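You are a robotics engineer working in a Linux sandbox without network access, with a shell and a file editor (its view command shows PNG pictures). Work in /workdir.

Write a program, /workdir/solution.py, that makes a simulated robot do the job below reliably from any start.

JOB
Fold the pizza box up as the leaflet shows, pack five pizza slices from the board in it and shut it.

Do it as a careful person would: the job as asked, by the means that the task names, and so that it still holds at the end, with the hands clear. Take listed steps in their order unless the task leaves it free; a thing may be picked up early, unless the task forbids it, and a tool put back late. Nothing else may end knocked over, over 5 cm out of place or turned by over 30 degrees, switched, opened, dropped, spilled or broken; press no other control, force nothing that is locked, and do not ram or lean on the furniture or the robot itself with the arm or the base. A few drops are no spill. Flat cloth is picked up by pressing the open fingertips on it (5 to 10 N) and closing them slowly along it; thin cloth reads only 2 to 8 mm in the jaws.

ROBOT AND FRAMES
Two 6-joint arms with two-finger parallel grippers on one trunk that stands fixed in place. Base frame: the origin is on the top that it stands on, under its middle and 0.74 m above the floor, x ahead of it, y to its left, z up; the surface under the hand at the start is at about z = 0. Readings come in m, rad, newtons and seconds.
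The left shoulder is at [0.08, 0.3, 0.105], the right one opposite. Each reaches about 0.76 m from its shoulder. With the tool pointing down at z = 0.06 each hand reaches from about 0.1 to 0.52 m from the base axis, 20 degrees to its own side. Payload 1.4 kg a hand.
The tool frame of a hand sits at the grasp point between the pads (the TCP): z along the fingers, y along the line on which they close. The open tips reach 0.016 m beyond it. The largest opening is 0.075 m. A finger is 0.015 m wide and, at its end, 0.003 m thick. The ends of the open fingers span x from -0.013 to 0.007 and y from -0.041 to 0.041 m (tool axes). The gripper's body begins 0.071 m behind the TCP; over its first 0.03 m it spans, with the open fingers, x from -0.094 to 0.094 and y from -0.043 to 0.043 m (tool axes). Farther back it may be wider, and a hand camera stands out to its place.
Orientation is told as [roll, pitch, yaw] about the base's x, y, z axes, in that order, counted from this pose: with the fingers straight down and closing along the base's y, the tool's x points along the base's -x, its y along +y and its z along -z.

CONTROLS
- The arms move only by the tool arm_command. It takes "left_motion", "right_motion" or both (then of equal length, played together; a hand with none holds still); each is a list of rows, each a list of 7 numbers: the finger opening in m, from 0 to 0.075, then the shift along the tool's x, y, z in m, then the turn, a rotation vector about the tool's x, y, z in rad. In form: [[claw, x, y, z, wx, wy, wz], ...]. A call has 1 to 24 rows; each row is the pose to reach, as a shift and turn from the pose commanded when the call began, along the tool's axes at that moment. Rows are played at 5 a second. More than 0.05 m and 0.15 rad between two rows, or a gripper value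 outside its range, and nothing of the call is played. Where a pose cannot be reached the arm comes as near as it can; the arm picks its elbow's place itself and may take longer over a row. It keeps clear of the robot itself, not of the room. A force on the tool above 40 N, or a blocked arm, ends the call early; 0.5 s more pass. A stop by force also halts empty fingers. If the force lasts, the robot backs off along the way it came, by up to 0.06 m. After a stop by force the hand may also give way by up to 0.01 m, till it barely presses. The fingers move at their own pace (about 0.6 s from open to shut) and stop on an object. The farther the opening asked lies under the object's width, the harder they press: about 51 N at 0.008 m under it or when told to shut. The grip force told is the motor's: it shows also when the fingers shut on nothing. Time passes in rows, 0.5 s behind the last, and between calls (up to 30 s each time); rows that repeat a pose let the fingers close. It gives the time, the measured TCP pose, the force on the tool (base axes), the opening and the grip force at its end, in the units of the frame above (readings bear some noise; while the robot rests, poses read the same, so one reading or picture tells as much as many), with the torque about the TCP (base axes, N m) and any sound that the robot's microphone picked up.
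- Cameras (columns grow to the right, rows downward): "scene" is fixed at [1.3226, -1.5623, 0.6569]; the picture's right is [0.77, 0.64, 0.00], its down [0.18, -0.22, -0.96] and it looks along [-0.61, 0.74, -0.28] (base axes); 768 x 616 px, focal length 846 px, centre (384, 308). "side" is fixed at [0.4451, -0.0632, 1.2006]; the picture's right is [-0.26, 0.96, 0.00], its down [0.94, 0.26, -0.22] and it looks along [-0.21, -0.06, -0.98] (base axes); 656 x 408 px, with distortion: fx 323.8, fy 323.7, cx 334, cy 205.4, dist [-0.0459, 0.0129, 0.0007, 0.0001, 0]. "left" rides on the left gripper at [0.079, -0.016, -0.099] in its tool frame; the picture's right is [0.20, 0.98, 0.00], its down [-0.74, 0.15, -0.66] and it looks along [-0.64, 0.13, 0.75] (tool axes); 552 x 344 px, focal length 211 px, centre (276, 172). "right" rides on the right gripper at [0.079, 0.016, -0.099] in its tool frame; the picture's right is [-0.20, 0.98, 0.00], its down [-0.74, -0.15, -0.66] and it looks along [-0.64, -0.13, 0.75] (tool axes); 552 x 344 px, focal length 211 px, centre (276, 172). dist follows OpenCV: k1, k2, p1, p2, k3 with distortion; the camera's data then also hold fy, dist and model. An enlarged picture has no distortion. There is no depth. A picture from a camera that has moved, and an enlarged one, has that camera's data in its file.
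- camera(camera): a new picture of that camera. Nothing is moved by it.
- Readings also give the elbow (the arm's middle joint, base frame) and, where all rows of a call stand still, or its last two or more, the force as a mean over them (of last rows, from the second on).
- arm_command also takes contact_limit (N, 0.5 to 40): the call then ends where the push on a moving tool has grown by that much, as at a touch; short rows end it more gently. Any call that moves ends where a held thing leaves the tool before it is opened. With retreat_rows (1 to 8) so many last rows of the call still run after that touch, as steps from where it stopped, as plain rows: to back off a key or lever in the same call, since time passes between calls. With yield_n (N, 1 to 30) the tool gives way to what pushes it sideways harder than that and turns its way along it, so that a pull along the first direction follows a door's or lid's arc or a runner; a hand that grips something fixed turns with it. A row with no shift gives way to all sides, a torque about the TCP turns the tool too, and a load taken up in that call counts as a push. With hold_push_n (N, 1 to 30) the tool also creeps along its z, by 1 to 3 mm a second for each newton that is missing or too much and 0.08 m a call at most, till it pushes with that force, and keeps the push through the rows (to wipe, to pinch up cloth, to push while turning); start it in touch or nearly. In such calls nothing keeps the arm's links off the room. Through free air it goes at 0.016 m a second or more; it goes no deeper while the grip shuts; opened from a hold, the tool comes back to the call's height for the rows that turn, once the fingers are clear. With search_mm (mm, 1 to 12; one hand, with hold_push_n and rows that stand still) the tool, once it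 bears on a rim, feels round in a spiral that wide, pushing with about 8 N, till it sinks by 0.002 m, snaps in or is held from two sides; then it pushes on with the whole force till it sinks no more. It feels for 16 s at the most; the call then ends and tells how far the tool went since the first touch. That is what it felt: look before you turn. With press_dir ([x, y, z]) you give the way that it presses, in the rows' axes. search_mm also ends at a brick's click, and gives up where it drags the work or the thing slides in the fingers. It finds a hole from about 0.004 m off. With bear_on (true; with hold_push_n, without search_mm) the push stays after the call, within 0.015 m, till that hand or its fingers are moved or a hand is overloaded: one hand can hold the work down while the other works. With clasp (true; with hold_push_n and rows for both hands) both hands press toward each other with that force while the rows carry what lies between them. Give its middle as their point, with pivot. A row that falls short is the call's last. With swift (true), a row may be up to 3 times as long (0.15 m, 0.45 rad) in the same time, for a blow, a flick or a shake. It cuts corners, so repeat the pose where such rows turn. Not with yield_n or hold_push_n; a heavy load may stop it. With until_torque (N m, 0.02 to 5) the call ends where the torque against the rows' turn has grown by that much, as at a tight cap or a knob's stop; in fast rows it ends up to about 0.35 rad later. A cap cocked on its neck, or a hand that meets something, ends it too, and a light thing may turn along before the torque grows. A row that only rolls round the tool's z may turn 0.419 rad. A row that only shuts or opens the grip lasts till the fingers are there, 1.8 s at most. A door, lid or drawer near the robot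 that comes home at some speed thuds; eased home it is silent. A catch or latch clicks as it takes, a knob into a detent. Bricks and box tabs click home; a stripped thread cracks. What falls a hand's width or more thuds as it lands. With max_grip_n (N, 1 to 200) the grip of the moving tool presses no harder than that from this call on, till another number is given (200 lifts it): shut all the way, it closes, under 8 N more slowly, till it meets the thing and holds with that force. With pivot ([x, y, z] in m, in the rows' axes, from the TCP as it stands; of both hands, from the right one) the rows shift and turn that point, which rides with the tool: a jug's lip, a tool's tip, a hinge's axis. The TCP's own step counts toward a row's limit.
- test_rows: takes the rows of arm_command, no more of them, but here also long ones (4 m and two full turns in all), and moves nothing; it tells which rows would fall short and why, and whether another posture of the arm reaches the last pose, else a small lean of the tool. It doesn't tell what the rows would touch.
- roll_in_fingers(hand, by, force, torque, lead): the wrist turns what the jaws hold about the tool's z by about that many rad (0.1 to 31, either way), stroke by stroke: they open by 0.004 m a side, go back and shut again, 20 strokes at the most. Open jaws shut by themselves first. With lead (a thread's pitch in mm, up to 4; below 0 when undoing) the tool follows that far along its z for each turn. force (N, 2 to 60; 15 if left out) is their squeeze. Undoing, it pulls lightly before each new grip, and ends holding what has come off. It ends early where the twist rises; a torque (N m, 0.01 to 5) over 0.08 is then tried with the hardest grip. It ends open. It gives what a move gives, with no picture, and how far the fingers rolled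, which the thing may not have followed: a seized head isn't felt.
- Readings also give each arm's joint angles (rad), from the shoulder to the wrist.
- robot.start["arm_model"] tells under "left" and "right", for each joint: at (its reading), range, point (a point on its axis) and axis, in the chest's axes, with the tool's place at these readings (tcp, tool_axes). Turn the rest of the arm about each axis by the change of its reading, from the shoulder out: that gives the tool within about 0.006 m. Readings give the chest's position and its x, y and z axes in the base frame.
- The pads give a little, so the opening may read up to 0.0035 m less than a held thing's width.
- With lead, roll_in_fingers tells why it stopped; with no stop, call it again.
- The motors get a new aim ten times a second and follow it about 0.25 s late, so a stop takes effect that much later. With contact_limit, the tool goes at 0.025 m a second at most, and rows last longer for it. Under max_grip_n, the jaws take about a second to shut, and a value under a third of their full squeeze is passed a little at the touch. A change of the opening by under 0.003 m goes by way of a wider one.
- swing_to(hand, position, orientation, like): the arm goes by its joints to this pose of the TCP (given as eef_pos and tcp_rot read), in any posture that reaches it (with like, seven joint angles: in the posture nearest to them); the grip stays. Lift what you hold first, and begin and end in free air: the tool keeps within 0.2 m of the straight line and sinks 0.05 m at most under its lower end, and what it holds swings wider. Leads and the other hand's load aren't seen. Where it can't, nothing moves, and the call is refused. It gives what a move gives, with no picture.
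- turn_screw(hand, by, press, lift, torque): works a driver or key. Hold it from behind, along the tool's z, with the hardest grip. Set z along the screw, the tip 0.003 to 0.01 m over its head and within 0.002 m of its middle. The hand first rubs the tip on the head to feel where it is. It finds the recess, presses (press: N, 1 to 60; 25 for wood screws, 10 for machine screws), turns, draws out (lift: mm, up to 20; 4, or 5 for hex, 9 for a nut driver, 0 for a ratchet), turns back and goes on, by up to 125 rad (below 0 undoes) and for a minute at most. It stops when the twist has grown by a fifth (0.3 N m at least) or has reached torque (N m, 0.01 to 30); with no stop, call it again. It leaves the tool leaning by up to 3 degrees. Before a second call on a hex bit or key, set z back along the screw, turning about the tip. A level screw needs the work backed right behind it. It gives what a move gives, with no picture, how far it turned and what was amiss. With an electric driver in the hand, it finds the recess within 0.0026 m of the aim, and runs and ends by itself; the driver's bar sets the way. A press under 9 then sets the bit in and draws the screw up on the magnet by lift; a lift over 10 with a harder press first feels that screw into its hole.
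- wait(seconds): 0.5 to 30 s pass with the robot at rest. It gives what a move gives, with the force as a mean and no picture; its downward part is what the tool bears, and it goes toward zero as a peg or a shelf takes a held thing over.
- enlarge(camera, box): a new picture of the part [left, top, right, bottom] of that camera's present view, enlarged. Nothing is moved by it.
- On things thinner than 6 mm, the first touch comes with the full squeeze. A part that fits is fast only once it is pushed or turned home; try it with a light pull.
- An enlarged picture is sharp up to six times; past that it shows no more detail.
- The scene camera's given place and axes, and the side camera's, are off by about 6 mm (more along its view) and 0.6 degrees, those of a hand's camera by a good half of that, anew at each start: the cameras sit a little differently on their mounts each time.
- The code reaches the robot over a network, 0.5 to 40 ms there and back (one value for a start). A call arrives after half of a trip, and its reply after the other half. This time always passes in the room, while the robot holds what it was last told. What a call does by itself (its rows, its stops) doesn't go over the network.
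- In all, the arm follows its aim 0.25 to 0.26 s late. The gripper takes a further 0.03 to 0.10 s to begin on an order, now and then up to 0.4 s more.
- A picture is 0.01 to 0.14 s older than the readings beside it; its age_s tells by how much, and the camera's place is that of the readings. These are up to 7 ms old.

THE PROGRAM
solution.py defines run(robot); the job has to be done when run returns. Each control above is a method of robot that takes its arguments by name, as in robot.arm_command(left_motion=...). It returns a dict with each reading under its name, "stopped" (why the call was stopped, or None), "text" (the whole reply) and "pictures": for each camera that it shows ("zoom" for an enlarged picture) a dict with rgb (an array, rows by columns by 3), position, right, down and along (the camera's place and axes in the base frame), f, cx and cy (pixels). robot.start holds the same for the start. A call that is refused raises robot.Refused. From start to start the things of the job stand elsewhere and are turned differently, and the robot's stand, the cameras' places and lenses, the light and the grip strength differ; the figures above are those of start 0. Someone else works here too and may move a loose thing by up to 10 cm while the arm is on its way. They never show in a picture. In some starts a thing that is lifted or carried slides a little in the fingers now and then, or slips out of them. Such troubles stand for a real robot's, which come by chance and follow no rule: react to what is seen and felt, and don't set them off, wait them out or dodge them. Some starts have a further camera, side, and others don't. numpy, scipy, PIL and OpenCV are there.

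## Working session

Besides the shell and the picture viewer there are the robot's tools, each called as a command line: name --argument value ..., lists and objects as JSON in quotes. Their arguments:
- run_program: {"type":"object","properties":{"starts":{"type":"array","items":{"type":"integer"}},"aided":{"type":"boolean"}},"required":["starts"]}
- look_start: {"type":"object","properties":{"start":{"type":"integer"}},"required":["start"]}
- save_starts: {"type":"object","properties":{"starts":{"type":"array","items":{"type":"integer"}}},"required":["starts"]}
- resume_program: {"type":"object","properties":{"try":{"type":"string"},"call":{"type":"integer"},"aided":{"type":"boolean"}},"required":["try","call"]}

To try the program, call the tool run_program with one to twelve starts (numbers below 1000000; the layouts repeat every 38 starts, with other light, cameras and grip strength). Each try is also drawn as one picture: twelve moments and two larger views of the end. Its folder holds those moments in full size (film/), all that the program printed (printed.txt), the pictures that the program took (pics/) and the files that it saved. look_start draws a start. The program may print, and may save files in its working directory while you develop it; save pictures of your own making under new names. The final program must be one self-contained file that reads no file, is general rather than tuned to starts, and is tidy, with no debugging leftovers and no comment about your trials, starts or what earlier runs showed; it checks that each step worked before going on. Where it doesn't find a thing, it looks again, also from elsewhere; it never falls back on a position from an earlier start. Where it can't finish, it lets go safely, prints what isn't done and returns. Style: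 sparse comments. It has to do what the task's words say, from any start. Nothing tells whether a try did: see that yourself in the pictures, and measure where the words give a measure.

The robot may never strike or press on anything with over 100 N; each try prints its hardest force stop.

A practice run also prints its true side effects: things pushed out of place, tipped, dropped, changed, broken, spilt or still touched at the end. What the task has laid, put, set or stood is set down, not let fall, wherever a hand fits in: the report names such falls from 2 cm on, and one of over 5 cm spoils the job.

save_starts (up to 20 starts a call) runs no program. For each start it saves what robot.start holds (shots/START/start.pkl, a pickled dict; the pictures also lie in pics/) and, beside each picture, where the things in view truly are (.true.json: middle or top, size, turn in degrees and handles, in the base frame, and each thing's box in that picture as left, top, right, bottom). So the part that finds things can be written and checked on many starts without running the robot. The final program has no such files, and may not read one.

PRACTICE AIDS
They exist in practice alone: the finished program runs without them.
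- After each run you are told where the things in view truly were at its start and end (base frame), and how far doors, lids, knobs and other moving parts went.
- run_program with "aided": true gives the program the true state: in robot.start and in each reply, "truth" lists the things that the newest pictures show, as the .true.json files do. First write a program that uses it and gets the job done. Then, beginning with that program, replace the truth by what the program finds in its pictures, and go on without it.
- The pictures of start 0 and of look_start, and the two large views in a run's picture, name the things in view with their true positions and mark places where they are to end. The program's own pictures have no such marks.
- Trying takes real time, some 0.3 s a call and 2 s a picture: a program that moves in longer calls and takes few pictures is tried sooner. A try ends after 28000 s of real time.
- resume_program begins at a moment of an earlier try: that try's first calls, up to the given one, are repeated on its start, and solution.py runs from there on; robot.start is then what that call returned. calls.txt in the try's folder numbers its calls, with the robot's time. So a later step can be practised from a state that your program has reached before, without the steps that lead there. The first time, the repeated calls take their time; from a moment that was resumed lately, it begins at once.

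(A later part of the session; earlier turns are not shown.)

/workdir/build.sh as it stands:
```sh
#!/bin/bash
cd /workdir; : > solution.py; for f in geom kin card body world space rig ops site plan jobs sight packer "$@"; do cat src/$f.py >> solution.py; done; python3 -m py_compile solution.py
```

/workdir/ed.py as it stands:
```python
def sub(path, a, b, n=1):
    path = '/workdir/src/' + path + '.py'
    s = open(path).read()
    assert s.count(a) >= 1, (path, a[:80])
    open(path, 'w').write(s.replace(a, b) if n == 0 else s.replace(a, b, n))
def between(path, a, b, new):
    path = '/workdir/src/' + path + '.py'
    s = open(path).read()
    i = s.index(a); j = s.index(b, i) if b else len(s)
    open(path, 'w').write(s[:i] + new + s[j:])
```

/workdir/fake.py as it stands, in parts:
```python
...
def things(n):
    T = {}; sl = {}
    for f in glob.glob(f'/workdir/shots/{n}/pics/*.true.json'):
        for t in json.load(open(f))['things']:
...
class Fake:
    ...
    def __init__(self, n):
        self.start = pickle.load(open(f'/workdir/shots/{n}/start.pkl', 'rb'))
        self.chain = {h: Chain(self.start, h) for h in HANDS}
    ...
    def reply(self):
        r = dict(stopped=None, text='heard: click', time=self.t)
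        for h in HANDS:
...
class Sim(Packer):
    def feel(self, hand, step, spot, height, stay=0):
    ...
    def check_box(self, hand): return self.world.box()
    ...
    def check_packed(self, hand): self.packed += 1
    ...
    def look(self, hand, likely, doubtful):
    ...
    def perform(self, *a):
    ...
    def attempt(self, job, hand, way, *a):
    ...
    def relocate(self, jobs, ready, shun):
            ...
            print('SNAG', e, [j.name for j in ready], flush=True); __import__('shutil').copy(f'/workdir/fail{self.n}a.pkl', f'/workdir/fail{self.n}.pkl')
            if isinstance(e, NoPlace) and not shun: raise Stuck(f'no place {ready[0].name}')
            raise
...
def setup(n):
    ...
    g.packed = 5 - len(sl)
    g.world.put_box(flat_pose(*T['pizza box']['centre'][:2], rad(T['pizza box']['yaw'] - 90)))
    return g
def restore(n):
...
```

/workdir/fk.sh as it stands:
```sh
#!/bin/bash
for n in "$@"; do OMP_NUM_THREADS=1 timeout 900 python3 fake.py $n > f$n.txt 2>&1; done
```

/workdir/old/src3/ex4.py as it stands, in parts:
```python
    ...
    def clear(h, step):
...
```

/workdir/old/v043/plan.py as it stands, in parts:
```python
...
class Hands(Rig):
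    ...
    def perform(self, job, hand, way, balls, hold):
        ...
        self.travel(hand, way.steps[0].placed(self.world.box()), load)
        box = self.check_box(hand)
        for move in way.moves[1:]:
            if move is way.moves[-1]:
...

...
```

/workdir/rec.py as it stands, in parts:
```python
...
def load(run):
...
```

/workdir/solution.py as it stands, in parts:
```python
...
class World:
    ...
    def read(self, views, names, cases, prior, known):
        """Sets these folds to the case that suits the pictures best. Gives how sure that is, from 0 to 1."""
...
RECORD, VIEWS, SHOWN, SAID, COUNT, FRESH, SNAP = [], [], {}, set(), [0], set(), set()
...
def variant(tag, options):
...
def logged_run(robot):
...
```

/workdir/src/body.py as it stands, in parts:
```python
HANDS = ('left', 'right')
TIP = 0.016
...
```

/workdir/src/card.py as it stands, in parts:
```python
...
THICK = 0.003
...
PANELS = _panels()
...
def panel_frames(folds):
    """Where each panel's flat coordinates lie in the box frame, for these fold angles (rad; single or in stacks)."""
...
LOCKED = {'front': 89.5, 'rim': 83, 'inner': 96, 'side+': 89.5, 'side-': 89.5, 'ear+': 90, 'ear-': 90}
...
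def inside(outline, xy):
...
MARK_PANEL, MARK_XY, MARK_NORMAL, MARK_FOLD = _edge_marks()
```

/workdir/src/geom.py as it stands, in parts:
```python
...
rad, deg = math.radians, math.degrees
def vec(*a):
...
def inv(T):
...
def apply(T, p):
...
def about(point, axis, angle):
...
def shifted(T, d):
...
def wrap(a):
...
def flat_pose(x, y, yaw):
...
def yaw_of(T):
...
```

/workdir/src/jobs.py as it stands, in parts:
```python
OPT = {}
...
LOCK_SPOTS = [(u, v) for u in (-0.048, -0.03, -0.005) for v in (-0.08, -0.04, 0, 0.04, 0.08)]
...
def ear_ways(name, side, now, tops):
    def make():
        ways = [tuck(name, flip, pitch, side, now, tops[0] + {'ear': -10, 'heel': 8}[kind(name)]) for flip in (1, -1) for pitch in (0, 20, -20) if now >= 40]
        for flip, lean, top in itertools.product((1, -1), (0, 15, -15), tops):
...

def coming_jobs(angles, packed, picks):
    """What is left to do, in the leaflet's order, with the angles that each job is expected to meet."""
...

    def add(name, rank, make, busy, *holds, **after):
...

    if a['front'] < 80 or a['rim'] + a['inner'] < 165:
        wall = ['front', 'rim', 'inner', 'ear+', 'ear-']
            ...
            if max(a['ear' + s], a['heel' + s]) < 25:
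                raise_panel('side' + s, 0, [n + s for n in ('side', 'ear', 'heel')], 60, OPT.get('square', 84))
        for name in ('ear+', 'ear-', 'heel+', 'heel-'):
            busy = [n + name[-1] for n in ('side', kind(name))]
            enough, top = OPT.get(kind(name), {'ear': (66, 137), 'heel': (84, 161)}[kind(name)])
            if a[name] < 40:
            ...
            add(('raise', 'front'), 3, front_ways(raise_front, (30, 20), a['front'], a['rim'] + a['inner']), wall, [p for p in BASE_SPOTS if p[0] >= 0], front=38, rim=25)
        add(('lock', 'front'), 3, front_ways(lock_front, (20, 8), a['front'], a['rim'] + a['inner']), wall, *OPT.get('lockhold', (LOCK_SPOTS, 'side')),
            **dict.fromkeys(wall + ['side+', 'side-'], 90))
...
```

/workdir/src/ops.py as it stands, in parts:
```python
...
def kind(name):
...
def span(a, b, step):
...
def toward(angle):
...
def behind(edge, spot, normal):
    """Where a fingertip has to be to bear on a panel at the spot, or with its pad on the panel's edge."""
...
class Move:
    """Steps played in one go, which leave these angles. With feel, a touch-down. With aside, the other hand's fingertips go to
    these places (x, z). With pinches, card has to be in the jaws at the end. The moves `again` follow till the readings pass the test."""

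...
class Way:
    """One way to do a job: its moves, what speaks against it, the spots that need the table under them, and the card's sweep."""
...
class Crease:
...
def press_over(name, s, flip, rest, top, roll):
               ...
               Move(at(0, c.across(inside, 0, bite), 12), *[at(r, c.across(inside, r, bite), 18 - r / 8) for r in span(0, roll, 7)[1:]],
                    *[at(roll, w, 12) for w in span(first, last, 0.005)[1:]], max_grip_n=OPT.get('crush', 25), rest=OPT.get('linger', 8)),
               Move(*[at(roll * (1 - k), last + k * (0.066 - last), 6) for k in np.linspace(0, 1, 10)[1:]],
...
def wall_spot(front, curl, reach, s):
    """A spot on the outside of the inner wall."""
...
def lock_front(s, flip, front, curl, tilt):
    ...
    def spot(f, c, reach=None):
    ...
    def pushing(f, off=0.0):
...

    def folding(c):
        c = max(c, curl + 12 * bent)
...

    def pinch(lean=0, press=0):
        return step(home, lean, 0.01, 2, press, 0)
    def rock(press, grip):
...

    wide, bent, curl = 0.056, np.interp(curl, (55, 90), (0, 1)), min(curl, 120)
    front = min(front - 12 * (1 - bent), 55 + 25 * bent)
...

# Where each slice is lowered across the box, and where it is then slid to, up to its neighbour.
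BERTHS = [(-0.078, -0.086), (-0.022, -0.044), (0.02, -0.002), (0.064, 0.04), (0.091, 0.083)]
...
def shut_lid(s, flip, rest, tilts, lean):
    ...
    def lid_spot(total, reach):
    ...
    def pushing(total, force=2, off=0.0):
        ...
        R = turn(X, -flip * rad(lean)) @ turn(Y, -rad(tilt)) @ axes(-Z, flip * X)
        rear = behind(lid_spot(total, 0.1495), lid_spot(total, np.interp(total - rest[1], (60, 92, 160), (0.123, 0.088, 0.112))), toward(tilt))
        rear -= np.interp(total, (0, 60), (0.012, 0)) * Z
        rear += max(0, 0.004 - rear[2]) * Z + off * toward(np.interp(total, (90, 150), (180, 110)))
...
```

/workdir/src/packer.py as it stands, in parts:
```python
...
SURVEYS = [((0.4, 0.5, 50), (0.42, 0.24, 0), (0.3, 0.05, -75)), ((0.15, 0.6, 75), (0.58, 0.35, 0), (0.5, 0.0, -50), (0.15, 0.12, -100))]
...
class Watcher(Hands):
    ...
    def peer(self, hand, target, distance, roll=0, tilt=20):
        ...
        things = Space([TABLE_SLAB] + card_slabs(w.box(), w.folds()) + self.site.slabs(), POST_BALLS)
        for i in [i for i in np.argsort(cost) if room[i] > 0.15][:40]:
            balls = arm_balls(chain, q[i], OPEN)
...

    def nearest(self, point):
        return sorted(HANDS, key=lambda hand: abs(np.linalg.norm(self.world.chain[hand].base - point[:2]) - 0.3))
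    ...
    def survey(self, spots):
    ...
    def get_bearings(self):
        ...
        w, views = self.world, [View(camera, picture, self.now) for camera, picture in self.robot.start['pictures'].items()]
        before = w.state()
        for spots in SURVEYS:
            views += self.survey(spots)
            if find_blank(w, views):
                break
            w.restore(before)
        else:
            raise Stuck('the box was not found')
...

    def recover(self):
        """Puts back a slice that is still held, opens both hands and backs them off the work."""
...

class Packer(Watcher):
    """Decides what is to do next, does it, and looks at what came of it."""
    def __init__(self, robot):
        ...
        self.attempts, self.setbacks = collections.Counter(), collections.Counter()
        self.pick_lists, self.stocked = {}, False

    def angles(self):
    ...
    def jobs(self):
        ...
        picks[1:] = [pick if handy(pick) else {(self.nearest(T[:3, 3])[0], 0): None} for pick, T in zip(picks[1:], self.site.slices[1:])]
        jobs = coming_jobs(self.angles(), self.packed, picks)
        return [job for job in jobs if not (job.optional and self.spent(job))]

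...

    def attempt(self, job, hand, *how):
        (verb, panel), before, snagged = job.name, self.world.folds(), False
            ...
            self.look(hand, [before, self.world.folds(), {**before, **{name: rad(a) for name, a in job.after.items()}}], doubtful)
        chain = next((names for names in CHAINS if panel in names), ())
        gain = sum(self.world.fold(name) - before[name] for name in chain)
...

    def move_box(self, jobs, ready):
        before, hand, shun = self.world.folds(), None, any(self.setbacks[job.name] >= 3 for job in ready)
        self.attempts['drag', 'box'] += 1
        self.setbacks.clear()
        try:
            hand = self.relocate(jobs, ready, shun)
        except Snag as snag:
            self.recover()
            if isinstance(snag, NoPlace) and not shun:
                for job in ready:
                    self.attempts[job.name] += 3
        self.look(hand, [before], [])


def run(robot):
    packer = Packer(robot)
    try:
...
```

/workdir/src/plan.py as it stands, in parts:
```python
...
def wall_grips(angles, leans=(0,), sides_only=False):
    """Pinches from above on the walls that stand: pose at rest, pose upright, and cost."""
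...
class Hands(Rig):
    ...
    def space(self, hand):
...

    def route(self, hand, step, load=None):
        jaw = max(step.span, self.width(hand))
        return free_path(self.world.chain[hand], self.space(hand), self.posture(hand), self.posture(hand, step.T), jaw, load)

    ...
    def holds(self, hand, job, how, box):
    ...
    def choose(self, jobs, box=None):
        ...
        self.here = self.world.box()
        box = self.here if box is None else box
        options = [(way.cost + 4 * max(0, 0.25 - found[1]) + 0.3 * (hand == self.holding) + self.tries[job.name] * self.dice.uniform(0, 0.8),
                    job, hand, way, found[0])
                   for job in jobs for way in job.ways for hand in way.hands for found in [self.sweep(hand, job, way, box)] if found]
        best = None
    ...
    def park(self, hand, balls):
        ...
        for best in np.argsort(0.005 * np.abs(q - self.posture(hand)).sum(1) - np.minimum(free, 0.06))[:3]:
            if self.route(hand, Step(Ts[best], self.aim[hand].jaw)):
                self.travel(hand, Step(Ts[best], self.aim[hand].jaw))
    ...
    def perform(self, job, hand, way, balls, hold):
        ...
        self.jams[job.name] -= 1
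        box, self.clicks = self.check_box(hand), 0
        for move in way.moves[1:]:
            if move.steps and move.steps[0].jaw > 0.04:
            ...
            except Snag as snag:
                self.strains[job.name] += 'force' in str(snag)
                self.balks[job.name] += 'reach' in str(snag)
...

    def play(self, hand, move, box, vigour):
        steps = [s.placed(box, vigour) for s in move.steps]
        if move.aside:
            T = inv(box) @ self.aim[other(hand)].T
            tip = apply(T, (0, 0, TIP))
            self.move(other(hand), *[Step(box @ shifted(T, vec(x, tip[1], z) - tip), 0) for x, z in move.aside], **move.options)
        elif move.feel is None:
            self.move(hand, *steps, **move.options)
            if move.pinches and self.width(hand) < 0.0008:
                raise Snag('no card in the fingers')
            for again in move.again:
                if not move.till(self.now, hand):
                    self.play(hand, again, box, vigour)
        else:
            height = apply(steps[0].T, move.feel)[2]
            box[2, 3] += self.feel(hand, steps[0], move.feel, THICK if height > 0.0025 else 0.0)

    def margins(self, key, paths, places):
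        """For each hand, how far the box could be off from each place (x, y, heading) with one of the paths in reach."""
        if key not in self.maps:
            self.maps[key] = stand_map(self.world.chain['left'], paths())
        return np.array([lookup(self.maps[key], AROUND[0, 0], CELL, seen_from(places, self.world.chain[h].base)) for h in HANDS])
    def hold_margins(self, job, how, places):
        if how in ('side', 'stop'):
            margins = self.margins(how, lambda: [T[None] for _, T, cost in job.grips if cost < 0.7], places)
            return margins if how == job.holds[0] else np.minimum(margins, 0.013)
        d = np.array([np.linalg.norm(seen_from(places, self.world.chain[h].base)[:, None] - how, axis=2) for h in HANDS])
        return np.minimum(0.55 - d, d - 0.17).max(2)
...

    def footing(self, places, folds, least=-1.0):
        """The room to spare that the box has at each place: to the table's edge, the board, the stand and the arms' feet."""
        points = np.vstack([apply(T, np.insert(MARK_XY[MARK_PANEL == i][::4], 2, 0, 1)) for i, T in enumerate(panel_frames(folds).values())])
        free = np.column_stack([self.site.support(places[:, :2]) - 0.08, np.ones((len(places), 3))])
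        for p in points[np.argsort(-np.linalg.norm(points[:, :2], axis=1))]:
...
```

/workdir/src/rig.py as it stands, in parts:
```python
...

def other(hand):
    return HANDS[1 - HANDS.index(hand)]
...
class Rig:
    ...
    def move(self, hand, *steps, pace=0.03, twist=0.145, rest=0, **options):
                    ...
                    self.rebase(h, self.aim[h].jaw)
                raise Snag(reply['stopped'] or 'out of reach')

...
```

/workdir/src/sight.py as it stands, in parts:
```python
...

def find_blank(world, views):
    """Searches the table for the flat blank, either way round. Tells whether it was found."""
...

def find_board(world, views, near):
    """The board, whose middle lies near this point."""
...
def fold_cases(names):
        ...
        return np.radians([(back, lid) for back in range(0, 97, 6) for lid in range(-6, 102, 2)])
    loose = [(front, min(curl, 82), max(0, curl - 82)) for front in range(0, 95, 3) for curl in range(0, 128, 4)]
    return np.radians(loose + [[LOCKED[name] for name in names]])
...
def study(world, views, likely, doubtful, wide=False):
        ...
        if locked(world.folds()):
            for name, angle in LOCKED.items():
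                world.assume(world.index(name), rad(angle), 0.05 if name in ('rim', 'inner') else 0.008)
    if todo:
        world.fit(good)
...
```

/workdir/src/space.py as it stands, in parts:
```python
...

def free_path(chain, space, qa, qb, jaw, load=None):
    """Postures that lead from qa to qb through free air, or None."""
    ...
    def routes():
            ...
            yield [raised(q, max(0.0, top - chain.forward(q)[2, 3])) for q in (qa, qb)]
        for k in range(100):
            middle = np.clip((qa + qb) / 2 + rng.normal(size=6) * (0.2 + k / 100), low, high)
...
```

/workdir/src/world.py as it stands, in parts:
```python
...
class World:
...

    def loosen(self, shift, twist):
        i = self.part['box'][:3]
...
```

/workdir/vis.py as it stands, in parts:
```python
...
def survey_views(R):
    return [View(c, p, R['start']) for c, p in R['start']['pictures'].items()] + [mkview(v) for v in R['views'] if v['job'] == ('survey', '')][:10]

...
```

View /workdir/pics/m.png

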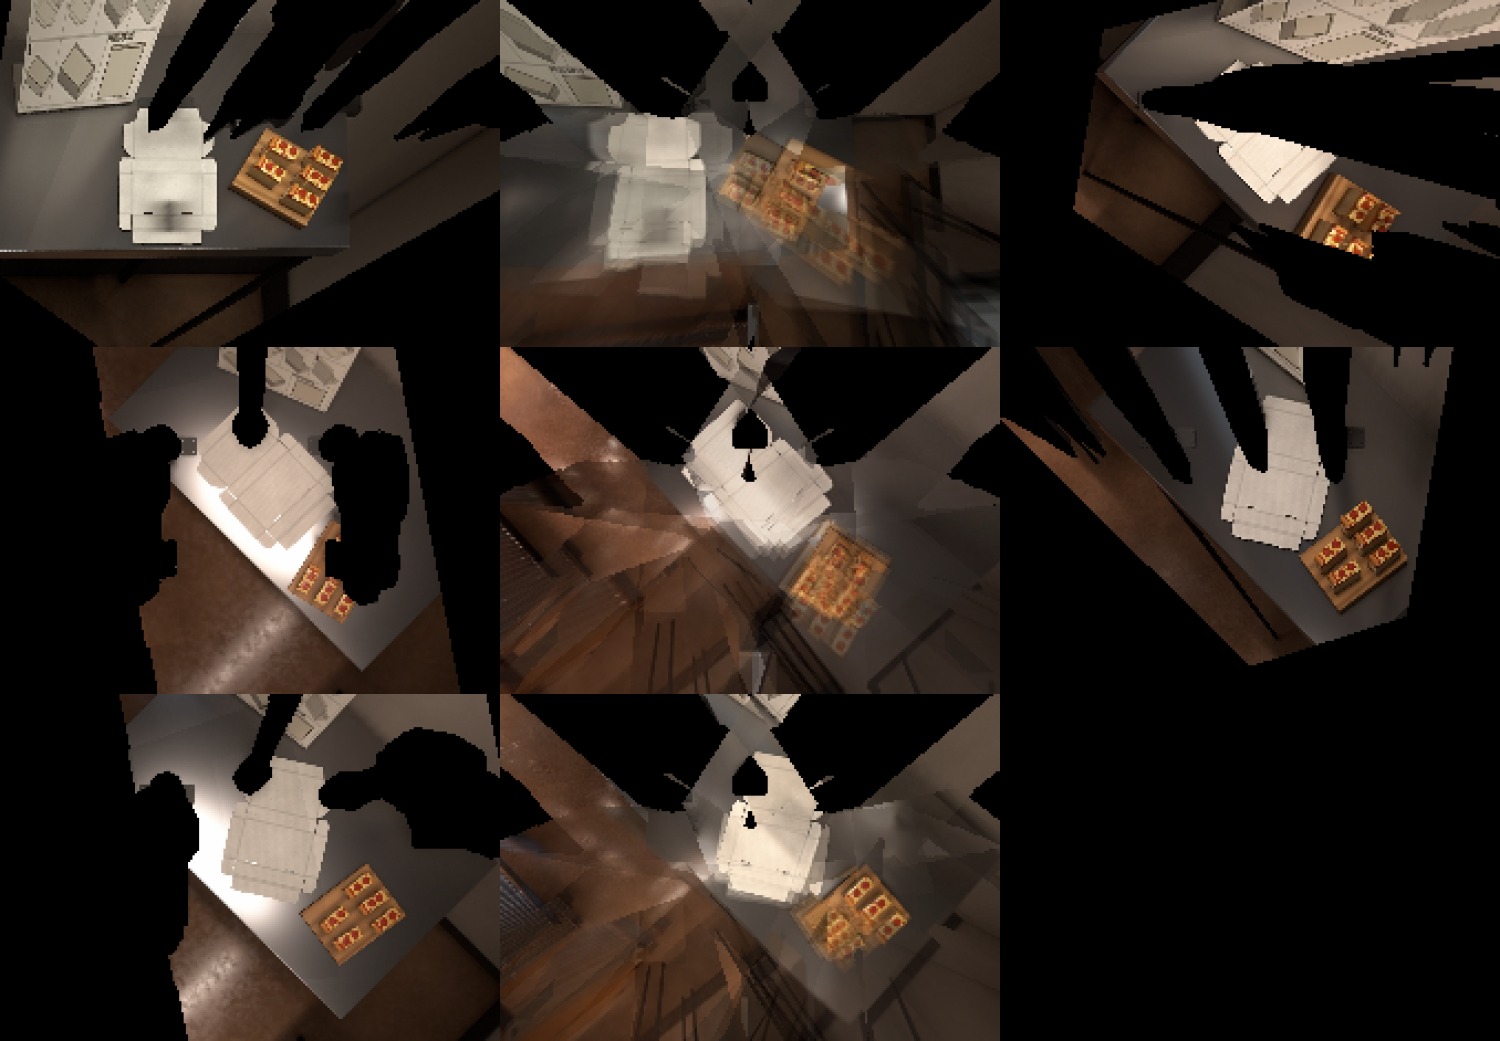

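```bash
cd /workdir && python3 - <<'E'
from ed import *
between('sight','def find_blank','def find_board','''def blank_places(world, views):
    beyond = MARK_XY + 0.012 * MARK_NORMAL
    rim = ~np.any([inside(panel['outline'], beyond) for panel in PANELS.values()], 0)
    plan, headings = Plan(np.eye(4), (-0.3, -0.9), (0.95, 0.9), 0.008), np.radians(np.arange(0, 360, 4))
    for cameras, count in ((['scene'], 3), (HANDS, 2), (['side'], 1)):
        if group := [view for view in views if view.camera in cameras]:
            places = outline_places(world, group, plan, lambda colour: colour.mean(2), MARK_XY[rim], MARK_NORMAL[rim], headings)
            yield from (T for _, T in itertools.islice(places, count))


def find_blank(world, views):
    """Searches the table for the flat blank, either way round. Tells whether it was found."""
    before = world.state(views)
    for T in blank_places(world, views):
        results = []
        for flip in (0, math.pi):
            world.put_box(T @ about(-0.066 * X, Z, flip), 0.015, 0.05)
            shown = sorted(views, key=lambda view: -np.abs(world.odds(view, world.marks(view))).sum() * (1 + (view.camera not in HANDS)))
            results.append((sum(settle(world, [view])[1] for view in shown[:4]), world.state(views), shown[4:]))
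            world.restore(before)
        merit, state, rest = max(results, key=lambda r: r[0])
        world.restore(state)
        if merit > 120 and merit + sum(settle(world, [view])[1] for view in rest) > 400:
            return True
        world.restore(before)
    return False


''')
sub('packer','''        before = w.state()
        for spots in SURVEYS:
            views += self.survey(spots)
            if find_blank(w, views):
                break
            w.restore(before)
''','''        for spots in SURVEYS:
            views += self.survey(spots)
            if find_blank(w, views):
                break
''')
E
cat > t_x.py <<'E'
from vis import *
import glob,json
for run in sorted(glob.glob('runs/046*')):
    R=rec.load(run[5:])
    sv=[v for v in R['views'] if v['job']==('survey','')]
    w=World(R['start'])
    n=10 if 'side' in R['start']['pictures'] else 8
    views=[View(c,p,R['start']) for c,p in R['start']['pictures'].items()]+[mkview(v) for v in sv[:n]]
    B=tbox(sv[n-1]['truth']); before=w.state(views); out=[]
    for T in itertools.islice(blank_places(w,views),4):
        res=[]
        for flip in (0,math.pi):
            w.put_box(T @ about(-0.066 * X, Z, flip), 0.015, 0.05)
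            shown = sorted(views, key=lambda view: -np.abs(w.odds(view, w.marks(view))).sum() * (1 + (view.camera not in HANDS)))
            m=sum(settle(w, [view])[1] for view in shown[:4]); 
            res.append(f"{m:.0f}({np.linalg.norm(w.x[:2]-B[:2,3])*1e3:.0f},{deg(wrap(w.x[2]-yaw_of(B))):.0f})"); w.restore(before)
        out.append('/'.join(res))
    t=time.process_time(); print(run[9:],*out,find_blank(w,views),round(time.process_time()-t,1),flush=True)
for n in range(20):
    S=pickle.load(open(f'shots/{n}/start.pkl','rb')); w=World(S)
    b=[t for f in glob.glob(f'shots/{n}/pics/*.true.json') for t in json.load(open(f))['things'] if t['name']=='pizza box'][0]
    B=tbox(dict(box=b)); c=apply(B,(-0.066,0,0))
    T=next(blank_places(w,[View('scene',S['pictures']['scene'],S)]))
    print(n,(round(1e3*np.linalg.norm(apply(T,(-0.066,0,0))-c)),round(deg(wrap(yaw_of(T)-yaw_of(B))))),end=' ')
E
python3 t_x.py
```

```text
start0 631(6,0)/0(136,-177) 573(7,0)/0(72,-177) 0(132,179)/633(5,0) 0(466,87)/0(335,-93) True 4.0
start10 996(7,0)/0(156,178) 0(160,178)/997(8,0) 0(132,-90)/0(9,90) 0(30,-158)/0(128,22) True 4.4
start12 1391(3,0)/0(139,-179) 0(143,-179)/1392(3,0) 0(87,177)/1388(15,-0) 1391(6,-0)/0(115,-179) True 5.3
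start14 1059(11,0)/0(153,-178) 0(149,-178)/1057(10,0) 0(151,150)/0(29,-30) 0(869,-38)/0(763,142) True 4.2
start17 1186(12,0)/0(103,-180) 0(105,-180)/1187(12,0) 0(146,4)/0(21,-176) 1183(4,0)/0(136,-180) True 4.7
start19 1236(18,0)/0(127,-179) 0(115,-179)/1237(16,-0) 0(64,-91)/0(164,89) 0(177,-3)/0(50,177) True 4.3
start2 1254(2,-0)/0(139,179) 0(142,179)/1230(3,-0) 0(62,3)/0(71,-177) 910(14,-2)/0(113,167) True 4.3
start3 631(6,-0)/0(126,-179) 0(130,-179)/649(3,-0) 0(72,5)/0(148,-175) 462(5,-0)/0(138,-175) True 5.0
start5 965(8,0)/0(164,-179) 0(166,177)/965(9,-0) 0(140,-91)/0(16,89) 1115(0,0)/0(130,-179) True 4.8
start8 727(8,0)/28(145,178) 29(150,178)/727(8,0) 0(47,180)/0(174,0) 0(597,-92)/0(728,88) True 4.6
0 (9, 3) 1 (3, -1) 2 (14, -1) 3 (9, 1) 4 (12, -1) 5 (32, 1) 6 (7, -1) 7 (17, 0) 8 (28, 0) 9 (33, 0) 10 (27, -2) 11 (12, -1) 12 (8, 1) 13 (7, 2) 14 (25, 2) 15 (35, 0) 16 (44, 1) 17 (30, 0) 18 (32, 2) 19 (10, 1) 
```

```bash
cd /workdir && python3 - <<'E'
from ed import *
sub('sight','''        merit, state, rest = max(results, key=lambda r: r[0])
        world.restore(state)
        if merit > 120 and merit + sum(settle(world, [view])[1] for view in rest) > 400:
            return True
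        world.restore(before)
''','''        merit, state, rest = max(results, key=lambda r: r[0])
        if merit > 200:
            world.restore(state)
            for view in rest:
                settle(world, [view])
            return True
''')
sub('sight','''    loose = [(front, min(curl, 82), max(0, curl - 82)) for front in range(0, 95, 3) for curl in range(0, 128, 4)]''',
'''    loose = [(front, rim, curl - rim) for front in range(0, 95, 3) for curl in range(0, 128, 4) for rim in [min(curl, 25 + curl / 5)]]''')
# ops
sub('ops','''these places (x, z). With pinches, card has to be in the jaws at the end. The moves `again` follow till the readings pass the test."""''',
'''these places (x, z). With pinches, card has to be in the jaws at the end. With till, a stop by force is borne, and the moves
    `again` follow till the readings pass that test."""''')
between('ops','    def folding(c):','    def pinch(lean','''    def folding(c, f=90):
        c = max(c, curl + 12 * bent)
        tip, lean = spot(f, c) + np.interp(c, (60, 90), (0.002, 0)) * X, np.interp(c, (110, 150), (0, -5))
        width = min(wide, np.interp(c, (80, 100, 130), (0.06, 0.02, 0)) + (vec(0.0805, s, 0.052) - tip) @ toward(-lean))
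        push = np.interp(c, (60, 120), (5, 3)) * np.interp(f, (85, 90), (0, 1))
        return step(tip, lean, width, push, np.interp(c, (min(curl, 55), 60, 120, 160), (2, 10, 10, 4)))

    def yields(limit):
        return lambda reply, hand: reply[hand + '_force'][2] < limit and not reply['stopped']

    def astride(z):
        return step(home - 0.012 * X + z * Z, 0, 0.034)

''')
between('ops',"    wide, bent, curl = 0.056","# Where each slice",'''    nearly, home = front > 75 and curl > 150, spot(90, 180)
    wide, bent, curl = 0.056, np.interp(curl, (55, 90), (0, 1)), min(curl, 120)
    front = min(front - 12 * (1 - bent), 55 + 25 * bent)
    start = pushing(front, 0.022)
    sweep = [(*wall_spot(90, c, 0.05, v), 0.006) for c in range(0, 180, 15) for v in np.linspace(-0.12, 0.12, 17)]
    down = [folding(c) for c in span(100, 135, 6)[1:]]
    ease = [folding(76, 88), folding(76, 88), *[folding(c, 85) for c in (76, 84, 92, 92, 80, 80, 88, 96, 100, 100)]]
    folds = [Move(astride(0.06)), Move(astride(0), rest=1)] if nearly else [
        Move(Step(shifted(start.T, 0.04 * Z), wide)),
        Move(start, rest=1),
        Move(*map(pushing, span(front, 90, 6)), pace=0.008, rest=2, max_grip_n=200),
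        Move(*map(folding, span(min(curl + 5, 70), 75, 6)), pace=0.005, rest=1),
        Move(*map(folding, (80, 84, 88, 92, 92, 80, 80, 88, 96, 96, 84, 84, 92, 96, 100)), pace=0.005, rest=2,
             till=yields(18), again=[Move(*ease, pace=0.008, rest=2)] * 3),
        Move(*down, rest=1, till=yields(20), again=[Move(*ease, *down, pace=0.012, rest=1)] * 3),
        Move(*map(folding, span(135, 160, 7)[1:]), rest=1)]
    return Way(*folds,
               Move(pinch(-5), rest=5, till=lambda reply, hand: reply['clicks'] >= 2,
                    again=[rock(0, 200), rock(8, 14), rock(0, 30), rock(10, 8), rock(10, 200), rock(8, 14)]),
               Move(pinch(), *map(astride, (0, 0, 0, 0.06)), max_grip_n=200),
               cost=(20 - tilt) / 30 + abs(s) * 5, ground=[vec(0.07, s, 0)], sweep=sweep)


''')
sub('ops','''        rear = behind(lid_spot(total, 0.1495), lid_spot(total, np.interp(total - rest[1], (60, 92, 160), (0.123, 0.088, 0.112))), toward(tilt))
''','''        # The flap's tip must stay short of the front finger, or the lid wedges between the jaws.
        most = (0.061 - 0.041 * toward(110 - total) @ toward(tilt)) / max(0.1, toward(180 - total) @ toward(tilt))
        reach = max(0.1495 - most, np.interp(total - rest[1], (60, 92, 160), (0.123, 0.088, 0.112)))
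        rear = behind(lid_spot(total, 0.1495), lid_spot(total, reach), toward(tilt))
''')
sub('ops',"rest=OPT.get('linger', 8))","rest=OPT.get('linger', 24))")
# jobs
sub('jobs',"{'ear': -10, 'heel': 8}","{'ear': -6, 'heel': 8}")
sub('jobs',"{'ear': (66, 137), 'heel': (84, 161)}","{'ear': (79, 156), 'heel': (84, 161)}")
sub('jobs',"OPT.get('square', 84)","OPT.get('square', 80)")
sub('jobs',"*OPT.get('lockhold', (LOCK_SPOTS, 'side')),","*OPT.get('lockhold', ('side', LOCK_SPOTS)),")
sub('jobs',"def coming_jobs(angles, packed, picks):","def coming_jobs(angles, latched, packed, picks):")
sub('jobs',"    if a['front'] < 80 or a['rim'] + a['inner'] < 165:","    if not latched:")
# plan
between('plan',"    def play(self, hand, move, box, vigour):","    def margins",'''    def play(self, hand, move, box, vigour):
        if move.aside:
            T = inv(box) @ self.aim[other(hand)].T
            tip = apply(T, (0, 0, TIP))
            self.move(other(hand), *[Step(box @ shifted(T, vec(x, tip[1], z) - tip), 0) for x, z in move.aside], **move.options)
        elif move.feel:
            step = move.steps[0].placed(box)
            box[2, 3] += self.feel(hand, step, move.feel, THICK if apply(step.T, move.feel)[2] > 0.0025 else 0.0)
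        elif move.till:
            for part in (move, *move.again):
                with contextlib.suppress(Overload):
                    self.move(hand, *[s.placed(box, vigour) for s in part.steps], **part.options)
                if move.till(self.now, hand):
                    return
            raise Snag('the card does not yield')
        else:
            self.move(hand, *[s.placed(box, vigour) for s in move.steps], **move.options)
            if move.pinches and self.width(hand) < 0.0008:
                raise Snag('no card in the fingers')

''')
sub('plan',"self.strains[job.name] += 'force' in str(snag)","self.strains[job.name] += isinstance(snag, Overload)")
sub('rig','''def other(hand):''','''class Overload(Snag):
    """A move that was stopped by force."""


def other(hand):''')
sub('rig',"                raise Snag(reply['stopped'] or 'out of reach')","                raise (Overload if 'force' in (reply['stopped'] or '') else Snag)(reply['stopped'] or 'out of reach')")
sub('plan','''            margins = self.margins(how, lambda: [T[None] for _, T, cost in job.grips if cost < 0.7], places)
            return margins if how == job.holds[0] else np.minimum(margins, 0.013)
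''','''            return self.margins(how, lambda: [T[None] for _, T, cost in job.grips if cost < 0.7], places)
''')
sub('plan','''        free = np.column_stack([self.site.support(places[:, :2]) - 0.08, np.ones((len(places), 3))])''',
'''        free = np.column_stack([self.steadiness(places), np.ones((len(places), 3))])''')
sub('plan','''    def footing(self, places, folds, least=-1.0):''','''    def steadiness(self, places):
        """Above zero where the box's floor, and its centre of mass with the lid laid back, are well on the table."""
        return np.minimum(self.site.support(places[:, :2]) - 0.08, self.site.support(spread(places, (-0.08, 0))) - 0.06)

    def footing(self, places, folds, least=-1.0):''')
sub('plan','''        box = self.here if box is None else box
''','''        box = self.here if box is None else box
        if self.steadiness(vec(*box[:2, 3], yaw_of(box))[None]) < -0.03 and wall_grips(jobs[0].angles if jobs else {}):
            return None
''')
sub('plan',"    def route(self, hand, step, load=None):","    def route(self, hand, step, load=None, effort=100):")
sub('plan',"self.posture(hand, step.T), jaw, load)","self.posture(hand, step.T), jaw, load, effort)")
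sub('plan',"if self.route(hand, Step(Ts[best], self.aim[hand].jaw)):","if self.route(hand, Step(Ts[best], self.aim[hand].jaw), effort=30):")
sub('space',"def free_path(chain, space, qa, qb, jaw, load=None):","def free_path(chain, space, qa, qb, jaw, load, effort):")
sub('space',"for k in range(100):","for k in range(effort):")
# packer
between('packer',"        for i in [i for i in np.argsort(cost) if room[i] > 0.15][:40]:","    def nearest",'''        clear = ((i, balls) for i in [i for i in np.argsort(cost) if room[i] > 0.15][:40] for balls in [arm_balls(chain, q[i], OPEN)]
                 for free in [things.clearance(balls)] if free.min() > 0.003 and free[:len(HAND_BALLS)].min() > 0.03)
        for i, balls in itertools.islice(clear, 4):
            try:
                self.make_room(other(hand), balls)
                if self.route(hand, Step(Ts[i], OPEN), effort=15):
                    self.travel(hand, Step(Ts[i], OPEN))
                    return self.view(hand)
            except Snag:
                return self.recover()

''')
between('packer',"    def recover(self):","class Packer",'''    def recover(self, busy=None, top=0.0):
        """Puts back a slice that is still held, opens both hands and backs them off the work, the busy one to this height."""
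        if self.carrying and self.width(self.carrying) > 0.025:
            with contextlib.suppress(Snag):
                self.put_back()
        for hand in sorted(HANDS, key=lambda h: h == self.holding):
            T, jaw = self.tool(hand), min(OPEN, self.width(hand) + 0.02)
            back = -0.035 * T[:3, 2] + 0.025 * Z
            rise = (top - apply(T, (0, 0, TIP))[2]) * (hand == busy)
            if rise > 0 or hand == self.holding or self.space(hand).clearance(self.balls(hand))[:FINGERS].min() < 0.012:
                self.rebase(hand, jaw)
                with contextlib.suppress(Snag):
                    self.move(hand, *[Step(shifted(T, d), jaw) for d in (0 * Z, 0 * Z, back, back + max(0, rise - back[2]) * Z)], max_grip_n=200)
        self.holding = self.carrying = None


''')
sub('packer','''        self.pick_lists, self.stocked = {}, False
''','''        self.pick_lists, self.cramped = {}, set()
        self.latched = self.stocked = False
''')
sub('packer','''        jobs = coming_jobs(self.angles(), self.packed, picks)
''','''        jobs = coming_jobs(self.angles(), self.latched, self.packed, picks)
        for job in jobs:
            if job.name not in self.cramped and self.attempts[job.name] < 2:
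                job.holds = job.holds[:1]
''')
between('packer',"    def attempt(self, job, hand, *how):","        chain = next(",'''    def attempt(self, job, hand, way, *how):
        (verb, panel), before, snagged = job.name, self.world.folds(), False
        self.attempts[job.name] += 1
        self.clicks = 0
        try:
            self.perform(job, hand, way, *how)
            if job.picks:
                self.check_packed(hand)
        except Snag:
            snagged, self.stocked = True, False
            self.recover(hand, way.sweep[:, 2].max(initial=0.05) + 0.015)
        doubtful = {'slice': [], 'lid': ['lid'] + ['flap'] * (verb == 'shut')}.get(panel, [panel])
        doubtful += ['side' + panel[-1]] * (kind(panel) in ('ear', 'heel')) + ['side+', 'ear+', 'side-', 'ear-'] * (verb == 'lock')
        if verb == 'lock' and self.clicks >= 2:
            self.latched, doubtful = True, []
            self.world.latch()
        if snagged or not job.picks:
            self.look(hand, [before, self.world.folds(), {**before, **{name: rad(a) for name, a in job.after.items()}}], doubtful)
''')
sub('plan',"        box, self.clicks = self.check_box(hand), 0\n","        box = self.check_box(hand)\n")
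between('packer',"    def move_box(self, jobs, ready):","def run(robot)",'''    def move_box(self, jobs, ready):
        before, shun = self.world.folds(), any(self.setbacks[job.name] >= 3 for job in ready)
        self.attempts['drag', 'box'] += 1
        self.setbacks.clear()
        try:
            self.look(self.relocate(jobs, ready, shun), [before], [])
        except NoPlace:
            for job in ready * (not shun):
                self.cramped.add(job.name)
                self.attempts[job.name] += 8 if job.optional else 2
        except Snag:
            self.recover()
            self.look(None, [before], ['side+', 'side-'] * (not self.latched))


''')
sub('world','''    def loosen(self''','''    def latch(self):
        for name, angle in LOCKED.items():
            self.assume(self.index(name), rad(angle), 0.05 if name in ('rim', 'inner') else 0.008)

    def loosen(self''')
sub('sight','''            for name, angle in LOCKED.items():
                world.assume(world.index(name), rad(angle), 0.05 if name in ('rim', 'inner') else 0.008)
''','''            world.latch()
''')
sub('plan','''        if self.steadiness(vec(*box[:2, 3], yaw_of(box))[None]) < -0.03 and wall_grips(jobs[0].angles if jobs else {}):
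''','''        if jobs and jobs[0].rank > 0 and self.steadiness(vec(*box[:2, 3], yaw_of(box))[None]) < -0.03:
''')
E
sed -i "s/text='heard: click'/text='heard: click, click'/" fake.py
cat > t_x.py <<'E'
from vis import *
R=rec.load('046_start8')
v=[v for v in R['views'] if v['call']==395][0]
s=Site(**v['site']); B=flat_pose(*v['x'][:3])
print(v['x'][:3], [round(s.support(apply(B,(u,0,0)))*1000) for u in (0,-0.08)])
B=flat_pose(0.391,-0.238,rad(-165)); print([round(s.support(apply(B,(u,0,0)))*1000) for u in (0,-0.08)])
F=panel_frames({k:rad(a) for k,a in dict(LOCKED,**{'heel+':90,'heel-':90}).items()})
A=[];C=[]
for n,p in PANELS.items():
    o=p['outline']; M=cv2.moments((o*1000).astype('float32')); A.append(M['m00']); C.append(apply(F[n],(M['m10']/M['m00']/1e3,M['m01']/M['m00']/1e3,0)))
print(np.average(C,0,A)*1000)
E
python3 t_x.py; (./fk.sh 0 2 4 6 8 10 12 14 16 18 & ./fk.sh 1 3 5 7 9 11 13 15 17 19; wait); for n in $(seq 0 19); do echo "$n $(tail -1 f$n.txt) $(grep -c SNAG f$n.txt)"; done
```

```text
[ 0.4 -0.2 -2.7] [73, -1]
[93, 16]
[-71.1   0.    8.8]
Still running in the background as job /tmp/bash_jobs.1000/01f15375a331 (pid 9758).
```

```bash
cd /workdir; for n in $(seq 0 19); do echo "$n $(tail -1 f$n.txt) $(grep -c SNAG f$n.txt)"; done; ps aux | grep fake.py | head -3
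```

```text
0 DONE 597 drags 4 cpu 61 0
1 DONE 625 drags 5 cpu 69 0
2 DONE 652 drags 6 cpu 85 0
3 DONE 590 drags 6 cpu 85 0
4 DONE 621 drags 8 cpu 82 0
5 DONE 565 drags 6 cpu 86 0
6 DONE 648 drags 8 cpu 102 0
7 DONE 642 drags 5 cpu 86 0
8 STUCK no place ('lock', 'front') 1
9 STUCK no place ('lock', 'front') 1
10 DONE 635 drags 6 cpu 90 0
11 DONE 641 drags 6 cpu 91 0
12 DONE 629 drags 5 cpu 69 0
13 DONE 617 drags 5 cpu 73 0
14 DONE 602 drags 4 cpu 68 0
15 pry inner r cost 0.0 t=241 cpu 0.1 0
16 flatten side- l cost 0.0 t=53 cpu 0.1 0
17 DONE 570 cpu 50 0
18 DONE 614 drags 4 cpu 137 0
19 DONE 607 drags 4 cpu 95 0
agent     9815  0.0  0.0   7696  3220 ?        S    06:22   0:00 timeout 900 python3 fake.py 15
agent     9826  0.0  0.0   7696  3248 ?        S    06:23   0:00 timeout 900 python3 fake.py 16
```

```bash
cd /workdir && kill -- -$(cat /tmp/bash_jobs.1000/01f15375a331/pid); sed -i "s/if isinstance(e, NoPlace) and not shun: raise Stuck/if isinstance(e, NoPlace) and not shun and ready[0].name in self.cramped: raise Stuck/" fake.py && (./fk.sh 8 & ./fk.sh 9; wait); tail -n 32 f8.txt | cut -c1-60 | head -14; tail -1 f8.txt f9.txt 2>/dev/null || tail -qn1 f8.txt f9.txt
cat > src/e18.py <<'E'


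def run(robot):
    variant('e31', [dict(limit=1400), dict(no_side=1, limit=1400), dict(limit=1400, linger=45), dict(no_side=1, limit=1400, linger=45)])
    SNAP.update(['shut', 'lock'])
    logged_run(robot)
E
./build.sh dev e18; python3 -m pyflakes solution.py 2>/dev/null | head; python3 -c "import ast;ast.parse(open('solution.py').read())"
```

```text
flatten side- r cost 0.0 t=76 cpu 0.1
crack heel- r cost 0.0 t=98 cpu 0.2
crack ear- r cost 1.6 t=117 cpu 0.1
tuck ear- r cost 0.0 t=141 cpu 0.2
#r 375 -285 98 cpu 16.8
crack heel+ r cost 0.0 t=183 cpu 0.2
crack ear+ r cost 0.0 t=203 cpu 0.1
pry inner r cost 0.0 t=219 cpu 0.1
raise front l cost 0.0 t=234 cpu 0.1
SNAG no place for the box [('lock', 'front')]
#r 275 -205 98 cpu 7.5
lock front l cost 1.4 t=285 cpu 0.2
pry flap r cost 0.0 t=306 cpu 0.2
pry wing- r cost 0.0 t=319 cpu 0.1
DONE 613 drags 7 cpu 87
DONE 714 drags 9 cpu 139
```

```bash
cd /workdir && ls -la solution.py && cat src/e18.py && python3 -c "import ast;ast.parse(open('solution.py').read());print('ok')" && wc solution.py
```

```text
-rw-r--r-- 1 agent agent 140807 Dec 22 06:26 solution.py


def run(robot):
    variant('e31', [dict(limit=1400), dict(no_side=1, limit=1400), dict(limit=1400, linger=45), dict(no_side=1, limit=1400, linger=45)])
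    SNAP.update(['shut', 'lock'])
    logged_run(robot)
ok
  2806  17722 140807 solution.py
```

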